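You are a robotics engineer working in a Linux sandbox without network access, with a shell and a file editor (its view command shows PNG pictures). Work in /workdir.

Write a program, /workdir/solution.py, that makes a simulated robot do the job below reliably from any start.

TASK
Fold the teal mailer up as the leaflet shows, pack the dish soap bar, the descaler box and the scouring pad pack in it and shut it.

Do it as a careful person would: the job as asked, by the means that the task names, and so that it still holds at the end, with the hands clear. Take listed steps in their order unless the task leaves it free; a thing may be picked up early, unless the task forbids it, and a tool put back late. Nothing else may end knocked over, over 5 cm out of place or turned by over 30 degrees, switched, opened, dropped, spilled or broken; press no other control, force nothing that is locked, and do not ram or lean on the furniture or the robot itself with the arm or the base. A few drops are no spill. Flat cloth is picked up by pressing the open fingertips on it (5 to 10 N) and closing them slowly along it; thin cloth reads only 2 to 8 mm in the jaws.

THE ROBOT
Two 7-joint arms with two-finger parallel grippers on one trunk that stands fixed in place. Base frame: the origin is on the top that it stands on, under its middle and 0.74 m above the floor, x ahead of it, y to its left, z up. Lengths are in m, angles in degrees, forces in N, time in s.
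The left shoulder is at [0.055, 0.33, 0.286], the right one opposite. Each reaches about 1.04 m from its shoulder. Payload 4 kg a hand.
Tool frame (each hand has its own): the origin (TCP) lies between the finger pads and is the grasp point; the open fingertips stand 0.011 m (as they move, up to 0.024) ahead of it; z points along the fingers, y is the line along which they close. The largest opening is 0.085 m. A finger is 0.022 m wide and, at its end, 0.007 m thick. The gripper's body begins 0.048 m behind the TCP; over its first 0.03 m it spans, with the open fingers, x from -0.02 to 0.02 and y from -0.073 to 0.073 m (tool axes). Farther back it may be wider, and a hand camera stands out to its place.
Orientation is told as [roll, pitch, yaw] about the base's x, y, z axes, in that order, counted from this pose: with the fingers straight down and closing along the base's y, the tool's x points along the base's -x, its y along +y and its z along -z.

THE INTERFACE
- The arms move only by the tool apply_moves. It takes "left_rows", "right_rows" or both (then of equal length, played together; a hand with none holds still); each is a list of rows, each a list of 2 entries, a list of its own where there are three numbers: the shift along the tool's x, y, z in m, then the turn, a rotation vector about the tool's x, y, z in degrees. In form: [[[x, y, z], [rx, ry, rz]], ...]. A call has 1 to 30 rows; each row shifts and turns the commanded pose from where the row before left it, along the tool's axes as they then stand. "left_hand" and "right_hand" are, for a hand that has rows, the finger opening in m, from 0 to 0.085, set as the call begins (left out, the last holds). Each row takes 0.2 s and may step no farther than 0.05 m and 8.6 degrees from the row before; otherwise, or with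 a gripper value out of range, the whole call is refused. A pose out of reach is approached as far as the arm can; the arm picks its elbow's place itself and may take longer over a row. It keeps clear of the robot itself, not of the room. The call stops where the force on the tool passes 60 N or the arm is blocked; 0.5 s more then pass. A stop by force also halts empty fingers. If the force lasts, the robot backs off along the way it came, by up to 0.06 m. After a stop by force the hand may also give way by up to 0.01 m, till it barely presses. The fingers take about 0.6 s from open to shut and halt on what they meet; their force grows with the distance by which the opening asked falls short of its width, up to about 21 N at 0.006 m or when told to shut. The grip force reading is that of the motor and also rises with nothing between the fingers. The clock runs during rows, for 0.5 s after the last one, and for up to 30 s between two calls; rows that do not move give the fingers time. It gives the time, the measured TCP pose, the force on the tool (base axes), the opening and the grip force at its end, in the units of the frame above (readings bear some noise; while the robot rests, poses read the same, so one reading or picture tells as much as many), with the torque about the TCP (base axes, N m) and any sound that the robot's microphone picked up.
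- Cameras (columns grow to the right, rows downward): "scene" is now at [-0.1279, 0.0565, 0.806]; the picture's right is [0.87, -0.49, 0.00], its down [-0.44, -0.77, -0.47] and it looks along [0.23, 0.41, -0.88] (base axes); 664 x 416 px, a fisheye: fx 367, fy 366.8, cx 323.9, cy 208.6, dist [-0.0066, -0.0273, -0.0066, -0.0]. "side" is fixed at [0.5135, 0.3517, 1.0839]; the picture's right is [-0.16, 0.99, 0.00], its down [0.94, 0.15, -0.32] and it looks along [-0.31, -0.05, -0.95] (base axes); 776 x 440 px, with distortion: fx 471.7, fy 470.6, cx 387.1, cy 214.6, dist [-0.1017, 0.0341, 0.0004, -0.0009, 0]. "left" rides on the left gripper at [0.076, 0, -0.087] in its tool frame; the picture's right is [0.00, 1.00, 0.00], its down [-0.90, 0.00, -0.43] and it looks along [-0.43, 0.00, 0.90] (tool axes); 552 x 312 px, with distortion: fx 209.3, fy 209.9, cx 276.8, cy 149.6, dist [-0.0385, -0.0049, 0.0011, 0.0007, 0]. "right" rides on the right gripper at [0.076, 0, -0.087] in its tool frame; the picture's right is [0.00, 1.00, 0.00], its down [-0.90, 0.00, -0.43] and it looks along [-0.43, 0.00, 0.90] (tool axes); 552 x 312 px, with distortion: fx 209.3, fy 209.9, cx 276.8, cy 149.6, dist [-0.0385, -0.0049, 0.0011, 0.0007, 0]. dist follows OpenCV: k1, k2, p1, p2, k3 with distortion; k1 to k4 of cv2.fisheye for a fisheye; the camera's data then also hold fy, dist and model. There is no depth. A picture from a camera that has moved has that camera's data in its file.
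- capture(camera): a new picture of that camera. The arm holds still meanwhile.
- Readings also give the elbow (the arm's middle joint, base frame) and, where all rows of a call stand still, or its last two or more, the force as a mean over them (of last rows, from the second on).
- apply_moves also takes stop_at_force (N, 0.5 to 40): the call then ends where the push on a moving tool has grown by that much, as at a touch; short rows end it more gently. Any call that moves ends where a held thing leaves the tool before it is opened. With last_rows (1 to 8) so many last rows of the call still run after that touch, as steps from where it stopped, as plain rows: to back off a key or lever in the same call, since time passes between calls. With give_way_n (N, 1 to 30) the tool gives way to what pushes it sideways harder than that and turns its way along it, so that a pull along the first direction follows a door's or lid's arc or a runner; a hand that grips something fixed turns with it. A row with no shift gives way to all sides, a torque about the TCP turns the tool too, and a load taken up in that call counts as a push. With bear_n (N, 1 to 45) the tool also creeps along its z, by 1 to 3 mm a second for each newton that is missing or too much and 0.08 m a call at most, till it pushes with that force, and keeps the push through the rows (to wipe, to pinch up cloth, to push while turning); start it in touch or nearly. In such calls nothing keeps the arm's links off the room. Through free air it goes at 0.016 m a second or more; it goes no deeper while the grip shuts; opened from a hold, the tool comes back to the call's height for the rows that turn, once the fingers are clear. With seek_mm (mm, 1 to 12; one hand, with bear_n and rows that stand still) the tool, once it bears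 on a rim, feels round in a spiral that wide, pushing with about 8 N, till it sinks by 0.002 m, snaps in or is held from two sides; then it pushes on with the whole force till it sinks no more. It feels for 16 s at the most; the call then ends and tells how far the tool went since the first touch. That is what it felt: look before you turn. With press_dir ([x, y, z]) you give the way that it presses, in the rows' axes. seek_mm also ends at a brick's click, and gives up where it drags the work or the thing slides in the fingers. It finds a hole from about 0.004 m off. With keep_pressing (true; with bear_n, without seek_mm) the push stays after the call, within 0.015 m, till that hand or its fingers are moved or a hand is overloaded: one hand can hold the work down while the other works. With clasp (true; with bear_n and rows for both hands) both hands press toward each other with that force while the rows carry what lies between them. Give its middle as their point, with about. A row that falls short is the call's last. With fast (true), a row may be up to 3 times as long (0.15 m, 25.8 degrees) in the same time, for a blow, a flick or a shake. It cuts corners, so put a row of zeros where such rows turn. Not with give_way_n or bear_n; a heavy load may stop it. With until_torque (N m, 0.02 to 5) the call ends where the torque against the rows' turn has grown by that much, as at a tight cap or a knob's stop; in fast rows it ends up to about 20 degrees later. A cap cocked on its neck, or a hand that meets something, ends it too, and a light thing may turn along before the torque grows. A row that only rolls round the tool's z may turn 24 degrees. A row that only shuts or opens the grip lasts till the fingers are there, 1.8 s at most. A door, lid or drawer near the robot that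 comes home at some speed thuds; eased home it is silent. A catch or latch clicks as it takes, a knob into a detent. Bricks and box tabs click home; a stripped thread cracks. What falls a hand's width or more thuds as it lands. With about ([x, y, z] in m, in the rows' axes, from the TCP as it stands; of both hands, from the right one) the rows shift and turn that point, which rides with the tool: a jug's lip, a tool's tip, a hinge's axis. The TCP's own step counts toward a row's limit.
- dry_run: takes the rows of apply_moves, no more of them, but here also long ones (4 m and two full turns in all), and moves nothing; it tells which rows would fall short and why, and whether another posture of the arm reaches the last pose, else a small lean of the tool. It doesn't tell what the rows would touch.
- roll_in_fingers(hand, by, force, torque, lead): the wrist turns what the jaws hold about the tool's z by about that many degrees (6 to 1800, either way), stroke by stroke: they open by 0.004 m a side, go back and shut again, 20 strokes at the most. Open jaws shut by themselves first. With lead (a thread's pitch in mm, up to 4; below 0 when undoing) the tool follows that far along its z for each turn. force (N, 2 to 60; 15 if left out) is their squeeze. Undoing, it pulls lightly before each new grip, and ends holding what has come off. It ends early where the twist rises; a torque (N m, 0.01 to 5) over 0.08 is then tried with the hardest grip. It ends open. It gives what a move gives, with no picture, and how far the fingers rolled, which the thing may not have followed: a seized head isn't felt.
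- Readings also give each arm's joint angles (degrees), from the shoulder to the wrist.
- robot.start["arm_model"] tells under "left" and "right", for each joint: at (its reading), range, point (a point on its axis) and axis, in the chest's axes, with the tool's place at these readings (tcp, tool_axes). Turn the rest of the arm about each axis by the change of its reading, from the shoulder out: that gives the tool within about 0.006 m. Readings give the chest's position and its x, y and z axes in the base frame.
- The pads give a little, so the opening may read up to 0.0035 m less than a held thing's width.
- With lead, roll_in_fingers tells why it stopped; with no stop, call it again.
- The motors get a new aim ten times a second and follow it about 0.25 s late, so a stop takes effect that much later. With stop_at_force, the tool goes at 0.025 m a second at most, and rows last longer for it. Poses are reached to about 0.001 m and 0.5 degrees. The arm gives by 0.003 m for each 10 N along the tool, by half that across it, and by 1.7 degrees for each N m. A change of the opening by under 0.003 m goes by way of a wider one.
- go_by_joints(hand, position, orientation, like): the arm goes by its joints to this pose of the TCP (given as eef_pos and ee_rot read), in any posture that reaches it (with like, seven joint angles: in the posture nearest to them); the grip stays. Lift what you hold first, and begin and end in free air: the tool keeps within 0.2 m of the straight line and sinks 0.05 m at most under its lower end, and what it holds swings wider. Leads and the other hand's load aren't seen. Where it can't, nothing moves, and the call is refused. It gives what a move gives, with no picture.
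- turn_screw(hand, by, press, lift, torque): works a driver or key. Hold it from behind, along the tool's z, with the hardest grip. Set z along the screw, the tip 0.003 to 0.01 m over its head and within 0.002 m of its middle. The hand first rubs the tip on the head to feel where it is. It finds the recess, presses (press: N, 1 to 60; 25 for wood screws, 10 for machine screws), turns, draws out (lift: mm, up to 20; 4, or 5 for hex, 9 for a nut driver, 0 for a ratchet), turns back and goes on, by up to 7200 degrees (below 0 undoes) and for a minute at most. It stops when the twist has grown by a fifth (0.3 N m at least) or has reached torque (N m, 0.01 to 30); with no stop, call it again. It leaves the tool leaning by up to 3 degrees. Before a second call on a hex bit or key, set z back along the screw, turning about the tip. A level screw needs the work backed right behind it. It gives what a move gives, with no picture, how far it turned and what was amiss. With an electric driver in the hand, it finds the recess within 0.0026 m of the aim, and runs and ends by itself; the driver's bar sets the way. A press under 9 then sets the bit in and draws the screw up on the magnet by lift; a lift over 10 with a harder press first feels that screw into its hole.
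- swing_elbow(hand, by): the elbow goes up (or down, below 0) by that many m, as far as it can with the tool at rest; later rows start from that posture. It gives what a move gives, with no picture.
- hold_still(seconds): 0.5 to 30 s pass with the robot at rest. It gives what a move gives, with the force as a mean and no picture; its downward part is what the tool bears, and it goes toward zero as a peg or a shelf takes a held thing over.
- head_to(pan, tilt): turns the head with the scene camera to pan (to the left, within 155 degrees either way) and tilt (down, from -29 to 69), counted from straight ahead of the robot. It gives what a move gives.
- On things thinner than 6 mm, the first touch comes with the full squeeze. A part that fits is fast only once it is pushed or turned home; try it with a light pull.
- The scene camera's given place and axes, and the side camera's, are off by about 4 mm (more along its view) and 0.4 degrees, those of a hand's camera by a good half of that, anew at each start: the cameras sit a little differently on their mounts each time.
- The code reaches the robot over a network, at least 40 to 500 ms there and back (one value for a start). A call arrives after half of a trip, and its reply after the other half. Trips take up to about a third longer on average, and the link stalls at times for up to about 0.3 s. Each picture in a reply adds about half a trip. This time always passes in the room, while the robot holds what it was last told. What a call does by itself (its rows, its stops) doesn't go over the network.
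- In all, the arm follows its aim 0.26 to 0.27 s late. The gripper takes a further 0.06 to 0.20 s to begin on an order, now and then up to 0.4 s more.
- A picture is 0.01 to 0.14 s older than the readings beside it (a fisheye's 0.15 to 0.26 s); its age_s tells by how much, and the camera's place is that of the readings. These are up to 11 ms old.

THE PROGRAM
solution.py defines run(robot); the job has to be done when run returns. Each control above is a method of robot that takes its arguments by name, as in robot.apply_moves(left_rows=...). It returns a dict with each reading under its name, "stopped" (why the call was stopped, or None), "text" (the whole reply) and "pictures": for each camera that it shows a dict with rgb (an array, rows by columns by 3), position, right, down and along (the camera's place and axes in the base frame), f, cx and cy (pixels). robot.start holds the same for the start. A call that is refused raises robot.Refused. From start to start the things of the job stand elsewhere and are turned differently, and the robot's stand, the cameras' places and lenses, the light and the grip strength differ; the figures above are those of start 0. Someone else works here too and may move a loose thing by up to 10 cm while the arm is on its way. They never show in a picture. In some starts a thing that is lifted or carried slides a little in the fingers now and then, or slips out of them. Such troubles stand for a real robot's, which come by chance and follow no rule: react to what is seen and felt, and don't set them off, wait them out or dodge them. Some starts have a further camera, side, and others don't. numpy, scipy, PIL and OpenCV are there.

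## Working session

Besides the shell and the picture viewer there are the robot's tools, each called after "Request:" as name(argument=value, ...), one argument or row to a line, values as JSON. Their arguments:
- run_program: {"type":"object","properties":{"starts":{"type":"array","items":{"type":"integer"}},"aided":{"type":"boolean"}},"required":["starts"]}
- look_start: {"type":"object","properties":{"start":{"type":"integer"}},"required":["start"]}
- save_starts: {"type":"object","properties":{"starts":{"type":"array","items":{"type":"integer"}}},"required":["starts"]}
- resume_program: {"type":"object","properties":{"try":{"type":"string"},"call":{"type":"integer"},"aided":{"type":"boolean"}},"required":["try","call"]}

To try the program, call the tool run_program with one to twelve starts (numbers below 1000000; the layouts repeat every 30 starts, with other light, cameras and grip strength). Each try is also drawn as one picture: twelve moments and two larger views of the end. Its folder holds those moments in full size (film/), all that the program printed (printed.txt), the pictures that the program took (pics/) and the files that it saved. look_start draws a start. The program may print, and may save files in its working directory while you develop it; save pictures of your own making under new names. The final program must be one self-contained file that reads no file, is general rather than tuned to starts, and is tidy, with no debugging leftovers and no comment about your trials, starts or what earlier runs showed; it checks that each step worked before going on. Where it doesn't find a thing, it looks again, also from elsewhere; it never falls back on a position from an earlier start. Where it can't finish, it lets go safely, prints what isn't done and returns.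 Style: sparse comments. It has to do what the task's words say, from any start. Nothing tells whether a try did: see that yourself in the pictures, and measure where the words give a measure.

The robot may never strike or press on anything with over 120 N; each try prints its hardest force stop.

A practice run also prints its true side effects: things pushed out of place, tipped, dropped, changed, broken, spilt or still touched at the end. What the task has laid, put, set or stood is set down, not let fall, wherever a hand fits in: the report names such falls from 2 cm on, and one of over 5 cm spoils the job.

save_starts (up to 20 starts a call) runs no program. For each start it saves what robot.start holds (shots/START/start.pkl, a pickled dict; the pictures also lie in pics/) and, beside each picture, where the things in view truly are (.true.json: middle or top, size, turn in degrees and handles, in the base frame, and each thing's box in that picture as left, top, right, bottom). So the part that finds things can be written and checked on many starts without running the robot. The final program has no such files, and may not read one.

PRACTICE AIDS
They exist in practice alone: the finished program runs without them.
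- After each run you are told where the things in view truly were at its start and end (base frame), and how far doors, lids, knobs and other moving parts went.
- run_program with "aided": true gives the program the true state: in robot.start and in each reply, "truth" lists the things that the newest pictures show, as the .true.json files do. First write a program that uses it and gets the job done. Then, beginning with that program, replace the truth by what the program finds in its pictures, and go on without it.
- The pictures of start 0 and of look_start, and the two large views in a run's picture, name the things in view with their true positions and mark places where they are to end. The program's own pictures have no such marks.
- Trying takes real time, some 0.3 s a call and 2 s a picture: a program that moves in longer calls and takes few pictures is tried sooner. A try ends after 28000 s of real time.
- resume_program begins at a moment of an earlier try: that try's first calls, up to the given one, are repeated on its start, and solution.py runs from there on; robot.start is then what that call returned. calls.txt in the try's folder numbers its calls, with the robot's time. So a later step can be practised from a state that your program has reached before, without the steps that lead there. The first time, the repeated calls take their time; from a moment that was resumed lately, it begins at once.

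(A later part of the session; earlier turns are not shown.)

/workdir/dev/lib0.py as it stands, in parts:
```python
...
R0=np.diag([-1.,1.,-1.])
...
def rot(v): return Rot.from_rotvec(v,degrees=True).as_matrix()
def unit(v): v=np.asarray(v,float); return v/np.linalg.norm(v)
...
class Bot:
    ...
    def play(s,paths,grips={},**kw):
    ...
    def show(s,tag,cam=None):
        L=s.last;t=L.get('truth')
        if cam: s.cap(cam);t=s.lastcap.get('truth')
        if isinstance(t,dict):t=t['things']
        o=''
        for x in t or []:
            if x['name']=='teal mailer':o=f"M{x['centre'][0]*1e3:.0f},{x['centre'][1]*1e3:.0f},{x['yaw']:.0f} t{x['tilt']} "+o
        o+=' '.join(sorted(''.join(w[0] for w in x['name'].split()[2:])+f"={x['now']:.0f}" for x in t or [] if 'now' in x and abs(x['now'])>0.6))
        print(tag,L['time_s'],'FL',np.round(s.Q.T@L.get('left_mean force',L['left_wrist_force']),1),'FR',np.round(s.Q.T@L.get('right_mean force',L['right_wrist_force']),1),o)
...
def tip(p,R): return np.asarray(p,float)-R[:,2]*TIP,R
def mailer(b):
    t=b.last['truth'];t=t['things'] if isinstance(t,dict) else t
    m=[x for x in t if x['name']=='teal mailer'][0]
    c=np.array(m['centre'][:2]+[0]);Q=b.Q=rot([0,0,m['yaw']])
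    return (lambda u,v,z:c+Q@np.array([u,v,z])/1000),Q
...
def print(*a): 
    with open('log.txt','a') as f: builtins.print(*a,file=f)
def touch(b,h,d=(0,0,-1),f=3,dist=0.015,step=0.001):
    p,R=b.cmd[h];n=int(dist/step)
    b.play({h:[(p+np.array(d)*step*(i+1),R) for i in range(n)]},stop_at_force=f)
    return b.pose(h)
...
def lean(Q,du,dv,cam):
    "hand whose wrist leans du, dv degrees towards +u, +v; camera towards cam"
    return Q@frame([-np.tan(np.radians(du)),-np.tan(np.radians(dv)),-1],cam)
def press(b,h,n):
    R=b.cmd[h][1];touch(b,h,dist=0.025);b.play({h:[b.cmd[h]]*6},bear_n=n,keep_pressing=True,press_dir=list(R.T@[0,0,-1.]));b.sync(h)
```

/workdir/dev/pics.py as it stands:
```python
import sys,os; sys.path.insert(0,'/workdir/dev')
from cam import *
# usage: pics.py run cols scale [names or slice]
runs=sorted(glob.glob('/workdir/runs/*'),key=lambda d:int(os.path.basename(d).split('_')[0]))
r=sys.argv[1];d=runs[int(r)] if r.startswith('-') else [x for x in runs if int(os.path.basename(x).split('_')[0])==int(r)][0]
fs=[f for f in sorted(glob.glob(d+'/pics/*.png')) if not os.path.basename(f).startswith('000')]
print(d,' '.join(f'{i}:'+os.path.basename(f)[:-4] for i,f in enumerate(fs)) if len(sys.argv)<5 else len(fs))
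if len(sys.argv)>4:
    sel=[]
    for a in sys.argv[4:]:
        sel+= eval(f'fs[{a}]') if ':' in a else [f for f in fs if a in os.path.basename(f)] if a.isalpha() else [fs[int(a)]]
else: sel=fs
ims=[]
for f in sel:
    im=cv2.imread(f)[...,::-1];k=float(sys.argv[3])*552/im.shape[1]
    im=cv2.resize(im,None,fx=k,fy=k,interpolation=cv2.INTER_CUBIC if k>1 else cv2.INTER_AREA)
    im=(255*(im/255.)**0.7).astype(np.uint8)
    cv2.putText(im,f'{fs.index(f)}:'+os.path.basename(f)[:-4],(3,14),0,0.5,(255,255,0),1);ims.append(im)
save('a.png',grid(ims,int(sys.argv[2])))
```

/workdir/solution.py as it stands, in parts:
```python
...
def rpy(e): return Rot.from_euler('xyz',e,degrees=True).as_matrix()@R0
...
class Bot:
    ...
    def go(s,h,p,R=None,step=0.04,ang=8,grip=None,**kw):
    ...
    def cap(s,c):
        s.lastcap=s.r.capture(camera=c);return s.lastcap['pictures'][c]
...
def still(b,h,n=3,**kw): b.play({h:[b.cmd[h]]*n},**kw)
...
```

```bash
cd /workdir
cat > dev/lib1.py <<'E'
SH={'left':np.array([0.055,0.33,0.286]),'right':np.array([0.055,-0.33,0.286])}
wrap=lambda a:(a+180)%360-180
def split(R):
    a=-R[:,2];ax=np.cross([0,0,1],a);t=ax/max(np.linalg.norm(ax),1e-9)*np.degrees(np.arccos(np.clip(a[2],-1,1)))
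    x=rot(t).T@R[:,0];return t,np.degrees(np.arctan2(x[1],x[0]))
def join(t,psi): return rot(t)@rot([0,0,psi+180])@R0
def travel(b,h,p,R,z=0.13,grip=None):
    p0,Ra=b.cmd[h];p=np.array(p,float);path=[]
    def seg(a,c,f):
        n=int(np.ceil(max(np.linalg.norm(c-a)/0.045,f(None)/8,1)))
        path.extend((a+(c-a)*t,f(t)) for t in np.arange(1,n+1)/n)
    az=lambda p,R:np.degrees(np.arctan2(*(p-0.31*R[:,2]-SH[h])[1::-1]))
    t0,s0=split(Ra);t1,s1=split(R);a0,a1=az(p0,Ra),az(p,R)
    s0=a0+wrap(s0-a0);s1=a1+wrap(s1-a1)
    A=np.r_[p0[:2],max(z,p0[2])];B=np.r_[p[:2],max(z,p[2])]
    seg(p0,A,lambda t:0 if t is None else Ra)
    seg(A,B,lambda t:abs(s1-s0)+np.linalg.norm(t1-t0) if t is None else join(t0+(t1-t0)*t,s0+(s1-s0)*t))
    b.play({h:path});path=[]
    seg(B,p,lambda t:0 if t is None else R)
    b.play({h:path},{} if grip is None else {h:grip})
def line(b,h,pts,step=0.01,ang=5,**kw):
    path=[];p0,Ra=b.cmd[h]
    for p,R in pts:
        rv=Rot.from_matrix(Ra.T@R).as_rotvec(degrees=True);n=int(np.ceil(max(np.linalg.norm(p-p0)/step,np.linalg.norm(rv)/ang,1)))
        path+=[(p0+(p-p0)*t,Ra@rot(rv*t)) for t in np.arange(1,n+1)/n];p0,Ra=p,R
    b.play({h:path},**kw)
def hold(b,h,P,R,n=25,z=0.13):
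    travel(b,h,*tip(P+[0,0,0.02],R),z=z,grip=0);press(b,h,n)
def look(b,tag,cam='side'):
    b.show(tag,cam);b.last=dict(b.last,truth=b.lastcap['truth']);return mailer(b)
sin=lambda a:np.sin(np.radians(a))
cos=lambda a:np.cos(np.radians(a))
E
cat > dev/mk <<'E'
#!/bin/bash
cd /workdir; cat dev/lib0.py dev/kin.py dev/lib1.py dev/$1.py > solution.py
E
chmod +x dev/mk
cat > dev/log <<'E'
#!/bin/bash
d=$(ls -d /workdir/runs/* | sort -V | tail -${1:-1} | head -1); echo $d $(tail -1 $d/calls.txt | cut -c1-30); cut -c1-220 $d/log.txt | head -${2:-50}
E
cat > dev/e6.py <<'E'
def run(robot):
    b=Bot(robot);W,Q=mailer(b)
    hold(b,'left',W(125,25,3),lean(Q,25,10,[1,0,0]),30);W,Q=mailer(b)
    RR=lean(Q,0,0,[0,-1,0])
    def P(v,z,u=40): return W(u,v,z)-RR@[-0.011,0,0.024],RR
    travel(b,'right',*P(-130,8),grip=0)
    print(touch(b,'right',dist=0.01)[0]);p0=touch(b,'right',Q[:,1],4)[0];b.show('edge')
    d=p0-P(-125,0)[0];print(np.round(d*1000,1))
    F=lambda v,z,u=40:(P(v,z,u)[0]+d,RR)
    path=[F(-124,0),F(-123.5,2),F(-122.5,6),F(-121,12)]+[F(-52.5-72.5*cos(a)-1.5*sin(a),58*sin(a),np.interp(a,[30,90],[40,20])) for a in range(25,91,8)]
    b.play({'right':path});b.show('a89')
    A=lambda a:F(-52.5-58*cos(a)-1.5*sin(a),1.5+58*sin(a)-1.5*cos(a),20)
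    for a1 in (125,135,140):
        b.play({'right':[A(a) for a in np.linspace(95,a1,8)]+[A(a1)]*2});b.show(f'a{a1}')
        b.play({'right':[A(a) for a in np.linspace(a1,70,8)]});b.show('rel')
    look(b,'end')
E
dev/mk e6
```

```text
(no output)
```

Request:
resume_program(
  try="013_start20",
  call=39,
  aided=true,
)

```text
start 20: the program ran to its end; ended at 132 s after 16 calls; force stops 0; side effects: none; picture: runs/014_start20/film.png
truly, at the start (base frame, m): teal mailer middle [0.253, -0.019, 0.002], turned 93.0 degrees; dish soap bar middle [0.254, 0.475, 0.009], turned 57.0 degrees; teal mailer inside top [0.249, -0.02, 0.003], turned 93.0 degrees; descaler box middle [-0.003, 0.202, 0.008], turned 38.0 degrees; scouring pad pack middle [0.221, 0.384, 0.008], turned -179.0 degrees; teal mailer front wall middle [0.342, -0.015, 0.002], turned to -0.0 degrees (shut 90.0, open 0.0); teal mailer right front ear middle [0.335, 0.098, 0.002], turned to -0.0 degrees (shut 90.0, open 0.0); teal mailer left front ear middle [0.346, -0.128, 0.002], turned to -0.0 degrees (shut 90.0, open 0.0); teal mailer right outer wall middle [0.247, 0.11, 0.002], turned to -0.0 degrees (shut 90.0, open 0.0); teal mailer right wall top middle [0.245, 0.15, 0.002], turned to 0.0 degrees (shut 90.0, open 0.0); teal mailer left outer wall middle [0.26, -0.149, 0.002], turned to -0.0 degrees (shut 90.0, open 0.0); teal mailer back wall middle [0.164, -0.024, 0.002], turned to -0.0 degrees (shut 90.0, open 0.0); teal mailer right inner wall middle [0.243, 0.189, 0.002], turned to 0.0 degrees (shut 90.0, open 0.0); teal mailer right back ear middle [0.16, 0.089, 0.002], turned to 0.0 degrees (shut 90.0, open 0.0); teal mailer left wall top middle [0.262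, -0.189, 0.002], turned to 0.0 degrees (shut 90.0, open 0.0); teal mailer left back ear middle [0.171, -0.137, 0.002], turned to 0.0 degrees (shut 90.0, open 0.0)
truly, at the end (base frame, m): teal mailer middle [0.286, -0.065, 0.002], turned 93.0 degrees; dish soap bar middle [0.254, 0.475, 0.009], turned 57.0 degrees; teal mailer inside top [0.282, -0.065, 0.003], turned 93.0 degrees; descaler box middle [-0.003, 0.202, 0.008], turned 38.0 degrees; scouring pad pack middle [0.221, 0.384, 0.008], turned -179.0 degrees; teal mailer front wall middle [0.375, -0.061, 0.002], turned to -0.0 degrees (shut 90.0, open 0.0); teal mailer right outer wall middle [0.28, 0.065, 0.002], turned to -0.0 degrees (shut 90.0, open 0.0); teal mailer right wall top middle [0.278, 0.105, 0.002], turned to 0.0 degrees (shut 90.0, open 0.0); teal mailer right front ear middle [0.368, 0.052, 0.002], turned to 0.0 degrees (shut 90.0, open 0.0); teal mailer right back ear middle [0.193, 0.044, 0.002], turned to 0.3 degrees (shut 90.0, open 0.0); teal mailer right inner wall middle [0.276, 0.144, 0.002], turned to -0.0 degrees (shut 90.0, open 0.0); teal mailer left front ear middle [0.379, -0.174, 0.002], turned to 0.0 degrees (shut 90.0, open 0.0); teal mailer back wall middle [0.197, -0.069, 0.002], turned to 0.0 degrees (shut 90.0, open 0.0); teal mailer left outer wall middle [0.292, -0.195, 0.002], turned to -0.0 degrees (shut 90.0, open 0.0); teal mailer right lid wing middle [0.105, 0.036, 0.002], turned to 0.2 degrees (shut 90.0, open 0.0); teal mailer left wall top middle [0.294, -0.235, 0.002], turned to -0.0 degrees (shut 90.0, open 0.0)
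truly, parts that move: teal mailer front wall turns from 90 (shut) to 0 (open) degrees: -0 at the start, -0 to -0 on the way, -0 at the end; teal mailer right front ear turns from 90 (shut) to 0 (open) degrees: -0 at the start, -0 to -0 on the way, 0 at the end; teal mailer left front ear turns from 90 (shut) to 0 (open) degrees: -0 at the start, -0 to -0 on the way, 0 at the end; teal mailer right outer wall turns from 90 (shut) to 0 (open) degrees: -0 at the start, -0 to 0.1 on the way, -0 at the end; teal mailer right wall top turns from 90 (shut) to 0 (open) degrees: 0 at the start, 0 to 0 on the way, 0 at the end; teal mailer left outer wall turns from 90 (shut) to 0 (open) degrees: -0 at the start, -0 to 0.1 on the way, -0 at the end; teal mailer back wall turns from 90 (shut) to 0 (open) degrees: -0 at the start, -0 to -0 on the way, 0 at the end; teal mailer right inner wall turns from 90 (shut) to 0 (open) degrees: 0 at the start, 0 to 0 on the way, -0 at the end
```

```bash
cd /workdir; dev/log
```

```text
/workdir/runs/014_start20 55 131.9 s capture
   >> left hand out of reach, approached as far as the arm can: row 1 (row 1: joint 4 at its end (1 is at the shoulder); short by 0.043 m and 0.0 degrees)
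   >> left hand out of reach, approached as far as the arm can: row 16 (row 16: joint 4 at its end (1 is at the shoulder); short by 0.003 m and 0.0 degrees)
   >> left hand out of reach, approached as far as the arm can: row 2 (row 2: joint 4 at its end (1 is at the shoulder); short by 0.0 m and 0.0 degrees)
[ 0.4394 -0.0183  0.0224]
edge 114.0 FL [-0.5 -0.2  0.7] FR [0.4 0.2 0.3] M289,-65,93 t0 
[-10.8  -0.5  -2.1]
a89 117.2 FL [-0.4  0.1  0.3] FR [-0.1  0.3 -0.4] M286,-65,93 t0 
a125 119.9 FL [-0.3  0.2  0.3] FR [ 0.1 -0.1 -0.1] M286,-65,93 t0 
rel 122.1 FL [ 0.1 -0.1  0.3] FR [-0.2 -0.5  0. ] M286,-65,93 t0 
a135 124.7 FL [0.  0.1 0.2] FR [-0.1 -0.  -0.4] M286,-65,93 t0 
rel 127.0 FL [ 0.1 -0.4  1.2] FR [-0.4  0.3 -0.7] M286,-65,93 t0 
a140 129.6 FL [0.  0.3 0.1] FR [-0.1  0.3  0. ] M286,-65,93 t0 
rel 131.8 FL [ 0.5 -0.1  0.2] FR [ 0.7 -0.4  0. ] M286,-65,93 t0 
end 131.8 FL [ 0.5 -0.1  0.2] FR [ 0.7 -0.4  0. ] M286,-65,93 t0 
```

```bash
cd /workdir; tail -17 runs/014_start20/calls.txt | cut -c1-200 | head -8; python3 dev/pics.py -1 1 1.3 -1
```

```text
39 89.5 s apply_moves
40 95.3 s apply_moves
41 96.2 s apply_moves
42 101.8 s apply_moves
43 102.8 s apply_moves
44 106.1 s apply_moves
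45 107.8 s apply_moves
46 110.4 s apply_moves
/workdir/runs/014_start20 1
```

View /workdir/v/a.png

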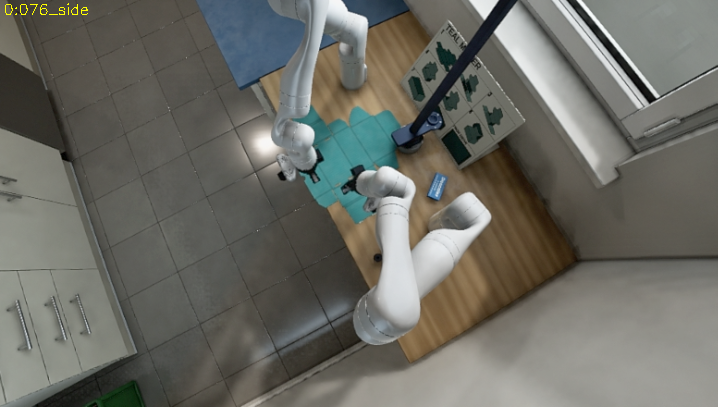

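```bash
cd /workdir; cat >> dev/lib1.py <<'E'
HAND=np.array([[0,0,.014,.011],[0,0,-.008,.014],[0,.015,-.035,.02],[0,-.015,-.035,.02],[0,.045,-.07,.026],[0,-.045,-.07,.026],[0,0,-.085,.04],[.078,0,-.1,.034],[.05,0,-.18,.04]]+[[0,0,-z,.047] for z in (.12,.17,.22,.27,.31)])
MAST=np.array([[0,0,z,.05] for z in (0,.04,.08)]+[[-.02,0,z,.04] for z in np.arange(.12,.75,.05)]+[[0,0,.82,.13]])
def stand(h): return np.array([[*SH[h][:2],z,.048] for z in np.arange(0,.3,.045)])
def gap(A,B): return (np.linalg.norm(A[:,None,:3]-B[None,:,:3],axis=2)-A[:,None,3]-B[None,:,3]).min()
def body(h,p,R):
    S=HAND.copy();S[:,:3]=p+S[:,:3]@R.T;w=S[-1,:3];d=w-SH[h];n=np.linalg.norm(d);d=d/n
    a=np.clip((n*n+.421**2-.314**2)/(2*n),-.42,.42);e=SH[h]+a*d+np.sqrt(.421**2-a*a)*unit([0,0,1]-d*d[2])
    q6=np.degrees(np.arccos(np.clip(unit(w-e)@R[:,2],-1,1)))
    arm=np.array([[*(w+(e-w)*t),.048] for t in (.2,.4,.6,.8,1)]+[[*(e+(SH[h]-e)*t),.05] for t in (.15,.3,.45,.6)])
    S2=np.vstack([S,arm])
    return S2,min(n-.25,.725-n,(114-q6)*.003,gap(S2,np.vstack([MAST,stand(other(h))])),gap(S,stand(h)),(S[4:,2]-S[4:,3]).min()+.01)
other=lambda h:'left' if h=='right' else 'right'
def sweep(h,path):
    o=[body(h,*path[i]) for i in np.unique(np.linspace(0,len(path)-1,10).astype(int))]
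    return np.vstack([x[0] for x in o]),min(x[1] for x in o)
def holder(h,pts,obst):
    best=None
    for P in pts:
        for l,az in [(0,0)]+[(l,az) for l in (15,30,45) for az in range(0,360,30)]:
            for psi in range(0,360,45):
                R=join([-l*sin(az),l*cos(az),0],psi);S,m=body(h,*tip(P,R))
                if m<0:continue
                sc=min(m,gap(S[2:],obst),0.035)-l*0.0003
                if best is None or sc>best[0]:best=(sc,P,R,(l,az,psi))
    print('holder',h,round(best[0],3),np.round(best[1],3),best[3]);return best[1:3]
def flap(W,pts,hinge,axis,angles):
    "spheres swept by card points (u,v) turning about a hinge"
    return np.array([[*W(*(np.r_[hinge,1.5]+rot(np.array(axis)*a)@np.r_[np.subtract(q,hinge),0])),0] for q in pts for a in angles])
E
cat > dev/e6.py <<'E'
def run(robot):
    b=Bot(robot);W,Q=mailer(b)
    RR=lean(Q,0,0,[0,-1,0]);d=0
    F=lambda v,z,u=0:(W(u,v,z)-RR@[-0.011,0,0.024]+d,RR)
    up=lambda:[F(-124,0),F(-123.5,2),F(-122.5,6),F(-121,12)]+[F(-52.5-72.5*cos(a)-1.5*sin(a),58*sin(a)) for a in range(25,91,8)]
    A=lambda a:F(-52.5-58*cos(a)-1.5*sin(a),1.5+58*sin(a)-1.5*cos(a))
    F=lambda v,z,u=25:(W(u,v,z)-RR@[-0.011,0,0.024]+d,RR)
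    S,m=sweep('right',up()+[A(120),A(140)]);print(m)
    hold(b,'left',*holder('left',[W(u,v,3) for u in (75,120,150) for v in (0,35)],np.vstack([S,flap(W,[(u,-125) for u in range(-136,137,17)],(0,-52.5),(-1,0,0),(90,115,140))])),30);W,Q=mailer(b)
    travel(b,'right',*F(-130,8),grip=0)
    print(touch(b,'right',dist=0.009)[0]);p0=touch(b,'right',Q[:,1],4)[0];b.show('edge')
    d=p0-F(-125,0)[0];print(np.round(d*1000,1))
    b.play({'right':up()});b.show('a89')
    for a1 in (125,135,140):
        b.play({'right':[A(a) for a in np.linspace(95,a1,8)]+[A(a1)]*2});b.show(f'a{a1}')
        b.play({'right':[A(a) for a in np.linspace(a1,70,8)]});b.show('rel')
    look(b,'end')
E
dev/mk e6
```

```text
(no output)
```

Request:
resume_program(
  try="013_start20",
  call=39,
  aided=true,
)

```text
start 20: the program ran to its end; ended at 131 s after 16 calls; force stops 0; side effects: sink parcel right side is still touched; picture: runs/015_start20/film.png
truly, at the start (base frame, m): teal mailer middle [0.253, -0.019, 0.002], turned 93.0 degrees; dish soap bar middle [0.254, 0.475, 0.009], turned 57.0 degrees; teal mailer inside top [0.249, -0.02, 0.003], turned 93.0 degrees; descaler box middle [-0.003, 0.202, 0.008], turned 38.0 degrees; scouring pad pack middle [0.221, 0.384, 0.008], turned -179.0 degrees; teal mailer front wall middle [0.342, -0.015, 0.002], turned to -0.0 degrees (shut 90.0, open 0.0); teal mailer right front ear middle [0.335, 0.098, 0.002], turned to -0.0 degrees (shut 90.0, open 0.0); teal mailer left front ear middle [0.346, -0.128, 0.002], turned to -0.0 degrees (shut 90.0, open 0.0); teal mailer right outer wall middle [0.247, 0.11, 0.002], turned to -0.0 degrees (shut 90.0, open 0.0); teal mailer right wall top middle [0.245,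 0.15, 0.002], turned to 0.0 degrees (shut 90.0, open 0.0); teal mailer left outer wall middle [0.26, -0.149, 0.002], turned to -0.0 degrees (shut 90.0, open 0.0); teal mailer back wall middle [0.164, -0.024, 0.002], turned to -0.0 degrees (shut 90.0, open 0.0); teal mailer right inner wall middle [0.243, 0.189, 0.002], turned to 0.0 degrees (shut 90.0, open 0.0); teal mailer right back ear middle [0.16, 0.089, 0.002], turned to 0.0 degrees (shut 90.0, open 0.0); teal mailer left wall top middle [0.262, -0.189, 0.002], turned to 0.0 degrees (shut 90.0, open 0.0); teal mailer left back ear middle [0.171, -0.137, 0.002], turned to 0.0 degrees (shut 90.0, open 0.0)
truly, at the end (base frame, m): teal mailer middle [0.295, -0.066, 0.002], turned 90.0 degrees; dish soap bar middle [0.254, 0.475, 0.009], turned 57.0 degrees; teal mailer inside top [0.291, -0.066, 0.003], turned 90.0 degrees; descaler box middle [-0.003, 0.202, 0.008], turned 38.0 degrees; scouring pad pack middle [0.221, 0.384, 0.008], turned -179.0 degrees; teal mailer right back ear middle [0.208, 0.047, 0.002], turned to 1.4 degrees (shut 90.0, open 0.0); teal mailer right outer wall middle [0.295, 0.064, 0.001], turned to 0.2 degrees (shut 90.0, open 0.0); teal mailer front wall middle [0.358, -0.067, 0.037], turned to 73.1 degrees (shut 90.0, open 0.0); teal mailer right wall top middle [0.296, 0.103, 0.002], turned to 0.9 degrees (shut 90.0, open 0.0); teal mailer right front ear middle [0.358, 0.046, 0.035], turned to -0.8 degrees (shut 90.0, open 0.0); teal mailer right inner wall middle [0.296, 0.143, 0.002], turned to 0.1 degrees (shut 90.0, open 0.0); teal mailer back wall middle [0.205, -0.066, 0.002], turned to 0.1 degrees (shut 90.0, open 0.0); teal mailer right lid wing middle [0.12, 0.044,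 0.002], turned to 1.2 degrees (shut 90.0, open 0.0); teal mailer left front ear middle [0.357, -0.18, 0.036], turned to -0.6 degrees (shut 90.0, open 0.0); teal mailer lid middle [0.118, -0.065, 0.002], turned to 0.1 degrees (shut 90.0, open 0.0); teal mailer left outer wall middle [0.294, -0.196, 0.002], turned to -0.0 degrees (shut 90.0, open 0.0)
truly, parts that move: teal mailer front wall turns from 90 (shut) to 0 (open) degrees: -0 at the start, -0 to 134.8 on the way, 73.1 at the end; teal mailer right front ear turns from 90 (shut) to 0 (open) degrees: -0 at the start, -0.8 to 0.1 on the way, -0.8 at the end; teal mailer left front ear turns from 90 (shut) to 0 (open) degrees: -0 at the start, -0.6 to -0 on the way, -0.6 at the end; teal mailer right outer wall turns from 90 (shut) to 0 (open) degrees: -0 at the start, -0.1 to 0.2 on the way, 0.2 at the end; teal mailer right wall top turns from 90 (shut) to 0 (open) degrees: 0 at the start, 0 to 0.9 on the way, 0.9 at the end; teal mailer left outer wall turns from 90 (shut) to 0 (open) degrees: -0 at the start, -0 to -0 on the way, -0 at the end; teal mailer back wall turns from 90 (shut) to 0 (open) degrees: -0 at the start, -0 to 0.1 on the way, 0.1 at the end; teal mailer right inner wall turns from 90 (shut) to 0 (open) degrees: 0 at the start, 0 to 0.1 on the way, 0.1 at the end
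```

```bash
cd /workdir; dev/log
```

```text
/workdir/runs/015_start20 55 130.6 s capture
0.07799999999999999
holder left 0.026 [0.261 0.055 0.003] (30, 210, 180)
[ 0.4401 -0.0336  0.0228]
edge 112.4 FL [ 3.7  1.9 28.4] FR [-0.5 -0.7 -0.4] M300,-64,92 t0 
[ 0.7  0.5 -0.4]
a89 115.6 FL [ 0.7  2.9 28. ] FR [ 0.3 -1.8  0.7] M295,-66,90 t0 fw=83 rbe=1 rlw=1 rwt=1
a125 118.2 FL [ 1.8  3.5 28.5] FR [ 0.1 -2.1  2.2] M295,-66,90 t0 fw=120 rbe=1 rlw=1 rwt=1
rel 120.6 FL [ 2.2  3.5 28.7] FR [-0.9 -0.4  0.6] M295,-66,90 t0 fw=70 rbe=1 rlw=1 rwt=1
a135 123.4 FL [ 1.6  3.4 28.7] FR [ 1.  -1.5  1.8] M295,-66,90 t0 fw=130 rbe=1 rlw=1 rwt=1
rel 125.6 FL [ 2.1  3.1 28.1] FR [-0.6  0.4  0.4] M295,-66,90 t0 fw=70 rbe=1 rlw=1 rwt=1
a140 128.2 FL [ 1.5  3.2 28.5] FR [ 0.1 -2.1  2.6] M295,-66,90 t0 fw=135 rbe=1 rlw=1 rwt=1
rel 130.4 FL [ 1.3  3.4 29.2] FR [-0.1  0.2 -0.3] M295,-66,90 t0 fw=73 rbe=1 rfe=-1 rlw=1 rwt=1
end 130.4 FL [ 1.3  3.4 29.2] FR [-0.1  0.2 -0.3] M295,-66,90 t0 fw=73 rbe=1 rfe=-1 rlw=1 rwt=1
```

```bash
cd /workdir; sed -i "s/abs(x\['now'\])>0.6/abs(x['now'])>1.6/" dev/lib0.py; cat > dev/e7.py <<'E'
def run(robot):
    b=Bot(robot);W,Q=mailer(b)
    RR=lean(Q,0,0,[0,-1,0])
    A=lambda a:F(-52.5-58*cos(a)-1.5*sin(a),1.5+58*sin(a)-1.5*cos(a))
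    F=lambda v,z,u=25:(W(u,v,z)-RR@[-0.011,0,0.024],RR)
    for a1,w in ((120,0),(120,5),(120,20),(135,0),(135,0),(135,3),(135,10),(135,30),(150,0),(150,5),(165,0),(165,5)):
        b.play({'right':[A(a) for a in np.linspace(70,a1,12)]+[A(a1)]*2})
        if w: b.last=robot.hold_still(seconds=w)
        b.show(f'a{a1} w{w}')
        b.play({'right':[A(a) for a in np.linspace(a1,50,12)]+[A(50)]*3});b.show('   rel')
    b.last=robot.hold_still(seconds=30)
    look(b,'end')
E
dev/mk e7
```

```text
(no output)
```

Request:
resume_program(
  try="015_start20",
  call=54,
  aided=true,
)

```text
start 20: the program ran to its end; ended at 328 s after 33 calls; force stops 0; side effects: sink parcel right side is still touched; picture: runs/016_start20/film.png
truly, at the start (base frame, m): teal mailer middle [0.253, -0.019, 0.002], turned 93.0 degrees; dish soap bar middle [0.254, 0.475, 0.009], turned 57.0 degrees; teal mailer inside top [0.249, -0.02, 0.003], turned 93.0 degrees; descaler box middle [-0.003, 0.202, 0.008], turned 38.0 degrees; scouring pad pack middle [0.221, 0.384, 0.008], turned -179.0 degrees; teal mailer front wall middle [0.342, -0.015, 0.002], turned to -0.0 degrees (shut 90.0, open 0.0); teal mailer right front ear middle [0.335, 0.098, 0.002], turned to -0.0 degrees (shut 90.0, open 0.0); teal mailer left front ear middle [0.346, -0.128, 0.002], turned to -0.0 degrees (shut 90.0, open 0.0); teal mailer right outer wall middle [0.247, 0.11, 0.002], turned to -0.0 degrees (shut 90.0, open 0.0); teal mailer right wall top middle [0.245, 0.15, 0.002], turned to 0.0 degrees (shut 90.0, open 0.0); teal mailer left outer wall middle [0.26, -0.149, 0.002], turned to -0.0 degrees (shut 90.0, open 0.0); teal mailer back wall middle [0.164, -0.024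, 0.002], turned to -0.0 degrees (shut 90.0, open 0.0); teal mailer right inner wall middle [0.243, 0.189, 0.002], turned to 0.0 degrees (shut 90.0, open 0.0); teal mailer right back ear middle [0.16, 0.089, 0.002], turned to 0.0 degrees (shut 90.0, open 0.0); teal mailer left wall top middle [0.262, -0.189, 0.002], turned to 0.0 degrees (shut 90.0, open 0.0); teal mailer left back ear middle [0.171, -0.137, 0.002], turned to 0.0 degrees (shut 90.0, open 0.0)
truly, at the end (base frame, m): teal mailer middle [0.294, -0.067, 0.002], turned 89.0 degrees; dish soap bar middle [0.254, 0.475, 0.009], turned 57.0 degrees; teal mailer inside top [0.29, -0.067, 0.003], turned 89.0 degrees; descaler box middle [-0.003, 0.202, 0.008], turned 38.0 degrees; scouring pad pack middle [0.221, 0.384, 0.008], turned -179.0 degrees; teal mailer right back ear middle [0.209, 0.047, 0.002], turned to 1.1 degrees (shut 90.0, open 0.0); teal mailer right outer wall middle [0.296, 0.063, 0.001], turned to 0.1 degrees (shut 90.0, open 0.0); teal mailer front wall middle [0.344, -0.068, 0.038], turned to 93.5 degrees (shut 90.0, open 0.0); teal mailer right wall top middle [0.297, 0.102, 0.002], turned to 0.9 degrees (shut 90.0, open 0.0); teal mailer right front ear middle [0.359, 0.041, 0.037], turned to -33.0 degrees (shut 90.0, open 0.0); teal mailer right inner wall middle [0.298, 0.142, 0.002], turned to 0.0 degrees (shut 90.0, open 0.0); teal mailer back wall middle [0.205, -0.066, 0.002], turned to 0.1 degrees (shut 90.0, open 0.0); teal mailer right lid wing middle [0.12, 0.045, 0.002], turned to 1.0 degrees (shut 90.0, open 0.0); teal mailer left front ear middle [0.355, -0.178, 0.038], turned to -33.0 degrees (shut 90.0, open 0.0); teal mailer lid middle [0.117, -0.064, 0.002], turned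 to -0.0 degrees (shut 90.0, open 0.0); teal mailer left outer wall middle [0.291, -0.197, 0.002], turned to -0.0 degrees (shut 90.0, open 0.0)
truly, parts that move: teal mailer front wall turns from 90 (shut) to 0 (open) degrees: -0 at the start, -0 to 159.9 on the way, 93.5 at the end; teal mailer right front ear turns from 90 (shut) to 0 (open) degrees: -0 at the start, -68.5 to 0.1 on the way, -33 at the end; teal mailer left front ear turns from 90 (shut) to 0 (open) degrees: -0 at the start, -68.5 to -0 on the way, -33 at the end; teal mailer right outer wall turns from 90 (shut) to 0 (open) degrees: -0 at the start, -0.1 to 0.2 on the way, 0.1 at the end; teal mailer right wall top turns from 90 (shut) to 0 (open) degrees: 0 at the start, 0 to 0.9 on the way, 0.9 at the end; teal mailer left outer wall turns from 90 (shut) to 0 (open) degrees: -0 at the start, -0 to -0 on the way, -0 at the end; teal mailer back wall turns from 90 (shut) to 0 (open) degrees: -0 at the start, -0 to 0.1 on the way, 0.1 at the end; teal mailer right inner wall turns from 90 (shut) to 0 (open) degrees: 0 at the start, 0 to 0.1 on the way, 0 at the end
```

```bash
cd /workdir; dev/log
```

```text
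/workdir/runs/016_start20 87 328.0 s capture
a120 w0 133.9 FL [ 1.1  3.3 28.4] FR [-1.  -1.7  0.8] M295,-66,90 t0 fw=120
   rel 137.5 FL [ 1.2  3.1 28.5] FR [ 0.3 -0.2 -0.1] M295,-66,90 t0 fw=73
a120 w5 146.5 FL [ 1.3  3.3 28.5] FR [ 0.4 -1.   1.4] M294,-67,90 t0 fw=121
   rel 150.1 FL [ 1.4  3.5 28.5] FR [-0.1  0.1 -0. ] M294,-67,90 t0 fw=73
a120 w20 174.2 FL [ 1.2  3.  28.4] FR [-0.4 -1.5  0.4] M294,-67,89 t0 fw=120
   rel 177.8 FL [ 1.1  3.1 28. ] FR [ 0.2 -0.5 -0.2] M294,-67,89 t0 fw=73
a135 w0 181.3 FL [ 0.7  2.5 28.1] FR [ 0.7 -2.2  1.2] M294,-67,89 t0 fw=135
   rel 184.9 FL [ 1.2  2.7 28.3] FR [ 0.2 -0.1 -0.1] M294,-67,89 t0 fw=76
a135 w0 188.3 FL [ 1.   3.2 28.2] FR [-0.  -1.8  1.9] M294,-67,89 t0 fw=135
   rel 191.9 FL [ 0.7  2.6 28.2] FR [ 0.  -0.3 -0.1] M294,-67,89 t0 fw=77
a135 w3 198.9 FL [ 0.9  2.6 28.3] FR [-1.  -2.2  1.8] M294,-67,89 t0 fw=135
   rel 202.6 FL [ 0.9  2.6 28.5] FR [-0.  -0.  -0.2] M294,-67,89 t0 fw=80
a135 w10 216.6 FL [ 0.9  2.5 28.3] FR [ 0.5 -1.3  1.3] M294,-67,89 t0 fw=134
   rel 220.2 FL [ 0.8  2.5 28.3] FR [-0.2 -0.  -0.2] M294,-67,89 t0 fw=80
a135 w30 254.3 FL [ 0.8  2.2 28.2] FR [-0.1 -1.4  1.2] M294,-67,89 t0 fw=135
   rel 257.9 FL [ 0.7  2.3 28.3] FR [-0.3 -0.2 -0.1] M294,-67,89 t0 fw=80
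a150 w0 261.3 FL [ 2.   4.  30.8] FR [-1.3 -7.8 11.4] M294,-67,89 t0 fw=142 lfe=-8 rfe=-9
   rel 264.9 FL [ 1.6  3.5 31.2] FR [ 0.1  0.  -0.1] M294,-67,89 t0 fw=82
a150 w5 274.0 FL [ 1.7  3.6 30.8] FR [-1.1 -4.5  8.1] M294,-67,89 t0 fw=145 lfe=-18 rfe=-18
   rel 277.6 FL [ 1.7  3.6 31.1] FR [ 0.1 -0.3 -0.1] M294,-67,89 t0 fw=86 lfe=-6 rfe=-6
a165 w0 281.0 FL [ 1.6  3.8 30.5] FR [-6.8 -8.2 34. ] M294,-67,89 t0 fw=148 lfe=-20 rfe=-21
   rel 284.6 FL [ 1.7  3.7 30.9] FR [-0.1  0.  -0.2] M294,-67,89 t0 fw=87 lfe=-9 rfe=-9
a165 w5 293.7 FL [ 1.7  3.4 30.7] FR [-2.5 -3.4 18.3] M294,-67,89 t0 fw=160 lfe=-68 rfe=-68
   rel 297.3 FL [ 1.6  3.4 30.8] FR [-0.1 -0.2 -0. ] M294,-67,89 t0 fw=94 lfe=-33 rfe=-33
end 327.9 FL [ 1.5  3.1 30.8] FR [ 0.1 -0.   0. ] M294,-67,89 t0 fw=94 lfe=-33 rfe=-33
```

```bash
cd /workdir
grep -n " 277.6" runs/016_start20/calls.txt
cat > dev/e8.py <<'E'
def carry(b,h,x,y,yaw,u=-35,cam=1):
    W,Q=look(b,'carry');R=lean(Q,0,0,[cam,0,0]);travel(b,h,W(u,-55,100),R,grip=0.04);b.go(h,W(u,-53,50));still(b,h,4,grips={h:0})
    p,R=b.cmd[h];c=W(0,0,0);da=yaw-np.degrees(np.arctan2(Q[1,0],Q[0,0]))
    b.play({h:[(c+(np.array([x,y,0])-c)*t+rot([0,0,da*t])@(p-c),rot([0,0,da*t])@R) for t in np.linspace(0.05,1,20)]})
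    still(b,h,3,grips={h:0.03});b.go(h,b.cmd[h][0]+[0,0,0.07])
def run(robot):
    b=Bot(robot);W,Q=mailer(b)
    travel(b,'left',[0.35,0.25,0.2],rpy([0,0,180]))
    carry(b,'right',0.32,-0.22,35);W,Q=look(b,'moved');d=0
    def F(v,z,l=0,u=40): R=lean(Q,0,l,[0,1,0]);return W(u,v,z)-R@[-0.011,0,0.024]+d,R
    A=lambda a:F(52.5+58*cos(a)+1.5*sin(a),1.5+58*sin(a)-1.5*cos(a),np.interp(a,[60,120],[42,20]))
    up=lambda:[F(291,0),F(290.5,2),F(289.5,6),F(288,12),F(285,24,3),F(281,38,9),F(272,62,16),F(258,88,23),F(238,113,30),F(208,140,37),F(178,155,42),F(150,125,42),F(115,85,42)]
    print([round(body('left',*p)[1],3) for p in up()+[A(60),A(90),A(120),A(145)]])
    S,m=sweep('left',up()+[A(90),A(120),A(145)])
    card=flap(W,[(u,v) for u in (-1,1) for u,v in ((u*136,60),(u*136,107),(u*144,172),(u*144,198),(u*80,292))],(0,52.5),(1,0,0),(90,105,120,135,150))
    hold(b,'right',*holder('right',[W(u,v,3) for u in (155,) for v in (-30,0,30)],np.vstack([S,card])),30);W,Q=look(b,'held')
    travel(b,'left',*F(298,8),grip=0)
    touch(b,'left',dist=0.009);p0=touch(b,'left',-Q[:,1],3)[0];b.show('edge')
    d=p0-F(292,0)[0];print(np.round(d*1000,1))
    b.play({'left':up()[:9]});b.show('mid','side');b.play({'left':up()[9:]+[A(a) for a in (60,70,80,90)]});W,Q=look(b,'up');d=0
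    for a1 in (148,):
        b.play({'left':[A(a) for a in np.linspace(95,a1,10)]+[A(a1)]*15});b.show(f'a{a1}','side');b.cap('right')
        b.play({'left':[A(a) for a in np.linspace(a1,60,12)]});b.show('rel','right')
    look(b,'end')
E
dev/mk e8
```

```text
80:80 277.6 s apply_moves
```

Request:
resume_program(
  try="016_start20",
  call=80,
  aided=true,
)

```text
start 20: the program crashed; ended at 329 s after 24 calls; force stops 1, the hardest at 60 N; side effects: sink parcel on the floor; picture: runs/017_start20/film.png
truly, at the start (base frame, m): teal mailer middle [0.253, -0.019, 0.002], turned 93.0 degrees; dish soap bar middle [0.254, 0.475, 0.009], turned 57.0 degrees; teal mailer inside top [0.249, -0.02, 0.003], turned 93.0 degrees; descaler box middle [-0.003, 0.202, 0.008], turned 38.0 degrees; scouring pad pack middle [0.221, 0.384, 0.008], turned -179.0 degrees; teal mailer front wall middle [0.342, -0.015, 0.002], turned to -0.0 degrees (shut 90.0, open 0.0); teal mailer right front ear middle [0.335, 0.098, 0.002], turned to -0.0 degrees (shut 90.0, open 0.0); teal mailer left front ear middle [0.346, -0.128, 0.002], turned to -0.0 degrees (shut 90.0, open 0.0); teal mailer right outer wall middle [0.247, 0.11, 0.002], turned to -0.0 degrees (shut 90.0, open 0.0); teal mailer right wall top middle [0.245, 0.15, 0.002], turned to 0.0 degrees (shut 90.0, open 0.0); teal mailer left outer wall middle [0.26, -0.149, 0.002], turned to -0.0 degrees (shut 90.0, open 0.0); teal mailer back wall middle [0.164, -0.024, 0.002], turned to -0.0 degrees (shut 90.0, open 0.0); teal mailer right inner wall middle [0.243, 0.189, 0.002], turned to 0.0 degrees (shut 90.0, open 0.0); teal mailer right back ear middle [0.16, 0.089, 0.002], turned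 to 0.0 degrees (shut 90.0, open 0.0); teal mailer left wall top middle [0.262, -0.189, 0.002], turned to 0.0 degrees (shut 90.0, open 0.0); teal mailer left back ear middle [0.171, -0.137, 0.002], turned to 0.0 degrees (shut 90.0, open 0.0)
truly, at the end (base frame, m): teal mailer middle [0.47, -0.18, -0.404], turned 129.0 degrees; dish soap bar middle [0.254, 0.475, 0.009], turned 57.0 degrees; descaler box middle [-0.003, 0.202, 0.008], turned 38.0 degrees; scouring pad pack middle [0.221, 0.384, 0.008], turned -179.0 degrees; teal mailer right inner wall middle [0.373, -0.116, -0.233], turned to 0.0 degrees (shut 90.0, open 0.0); teal mailer right wall top middle [0.396, -0.125, -0.264], turned to 0.5 degrees (shut 90.0, open 0.0); teal mailer right back ear middle [0.46, -0.209, -0.264], turned to 1.1 degrees (shut 90.0, open 0.0); teal mailer right outer wall middle [0.419, -0.135, -0.295], turned to -18.2 degrees (shut 90.0, open 0.0); teal mailer right lid wing middle [0.485, -0.284, -0.226], turned to 1.0 degrees (shut 90.0, open 0.0); teal mailer right front ear middle [0.449, -0.074, -0.329], turned to -5.6 degrees (shut 90.0, open 0.0); union nut middle [0.31, 0.32, 0.013], turned 92.0 degrees; teal mailer back wall middle [0.496, -0.254, -0.361], turned to -0.5 degrees (shut 90.0, open 0.0); teal mailer lid middle [0.519, -0.327, -0.32], turned to -0.9 degrees (shut 90.0, open 0.0); teal mailer front wall middle [0.487, -0.119, -0.425], turned to 84.3 degrees (shut 90.0, open 0.0); teal mailer tuck flap middle [0.541, -0.398, -0.28], turned to -0.0 degrees (shut 90.0, open 0.0); mailer leaflet middle [-0.198, -0.025, 0.133], turned 92.0 degrees
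truly, parts that move: teal mailer front wall turns from 90 (shut) to 0 (open) degrees: -0 at the start, -0 to 144.6 on the way, 84.3 at the end; teal mailer right front ear turns from 90 (shut) to 0 (open) degrees: -0 at the start, -18 to -0 on the way, -5.6 at the end; teal mailer left front ear turns from 90 (shut) to 0 (open) degrees: -0 at the start, -18 to -0 on the way, -5.6 at the end; teal mailer right outer wall turns from 90 (shut) to 0 (open) degrees: -0 at the start, -39.4 to 0.2 on the way, -18.2 at the end; teal mailer right wall top turns from 90 (shut) to 0 (open) degrees: 0 at the start, 0 to 0.9 on the way, 0.5 at the end; teal mailer left outer wall turns from 90 (shut) to 0 (open) degrees: -0 at the start, -0 to 0.3 on the way, 0.3 at the end; teal mailer back wall turns from 90 (shut) to 0 (open) degrees: -0 at the start, -1.4 to 0.1 on the way, -0.5 at the end; teal mailer right inner wall turns from 90 (shut) to 0 (open) degrees: 0 at the start, 0 to 0.1 on the way, 0 at the end
Traceback (most recent call last):
  File "solution.py", line 202, in run
    b.play({'left':up()[:9]});b.show('mid','side');b.play({'left':up()[9:]+[A(a) for a in (60,70,80,90)]});W,Q=look(b,'up');d=0
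                                                   ~~~~~~^^^^^^^^^^^^^^^^^^^^^^^^^^^^^^^^^^^^^^^^^^^^^^^^^
  File "solution.py", line 55, in play
    s.last=s.r.apply_moves(**a,**kw)
           ~~~~~~~~~~~~~~~^^^^^^^^^^
Refused: row 4 steps farther than a row can; nothing moved
```

```bash
cd /workdir; dev/log; python3 dev/pics.py -1 2 1.2 3:
```

```text
/workdir/runs/017_start20 103 329.0 s capture
carry 285.1 FL [-0.1 -0.2 -0. ] FR [ 0.3 -0.1 -0. ] M294,-67,89 t0 fw=86 lfe=-6 rfe=-6
moved 300.6 FL [ 0.3  0.5 -0.2] FR [-0.2 -0.9  0. ] M320,-220,35 t0 fw=86 lfe=-6 rfe=-6
[np.float64(0.06), np.float64(0.061), np.float64(0.062), np.float64(0.065), np.float64(0.053), np.float64(0.027), np.float64(0.003), np.float64(-0.013), np.float64(-0.024), np.float64(-0.025), np.float64(-0.02), np.float
holder right 0.017 [ 0.43  -0.107  0.003] (30, 30, 45)
held 311.4 FL [-0.1 -0.1  0. ] FR [ 0.3 -0.5  2. ] M334,-216,35 t12 fw=85 rfe=-6 row=-39
   >> stops so far: 1, the hardest at 60 N
STOP stopped in row 3 (left hand): the force on the tool passed its limit at 60 N (the readings are from after the stop); the commanded pose is now the measured one
   >> stops so far: 1, the hardest at 60 N
   >> stops so far: 1, the hardest at 60 N
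edge 325.3 FL [ 0.4  1.7 -0.1] FR [-0.2 -0.3  0.1] M348,-221,38 t27 fw=85 rbe=2 rfe=-6 row=-31
[ 5.7 -7.2  0.5]
   >> stops so far: 1, the hardest at 60 N
mid 328.9 FL [-1.   1.4 -0.6] FR [ 0.3  0.2 -0.3] M462,-222,97 t59 fw=84 rfe=-6 row=-19
/workdir/runs/017_start20 4
```

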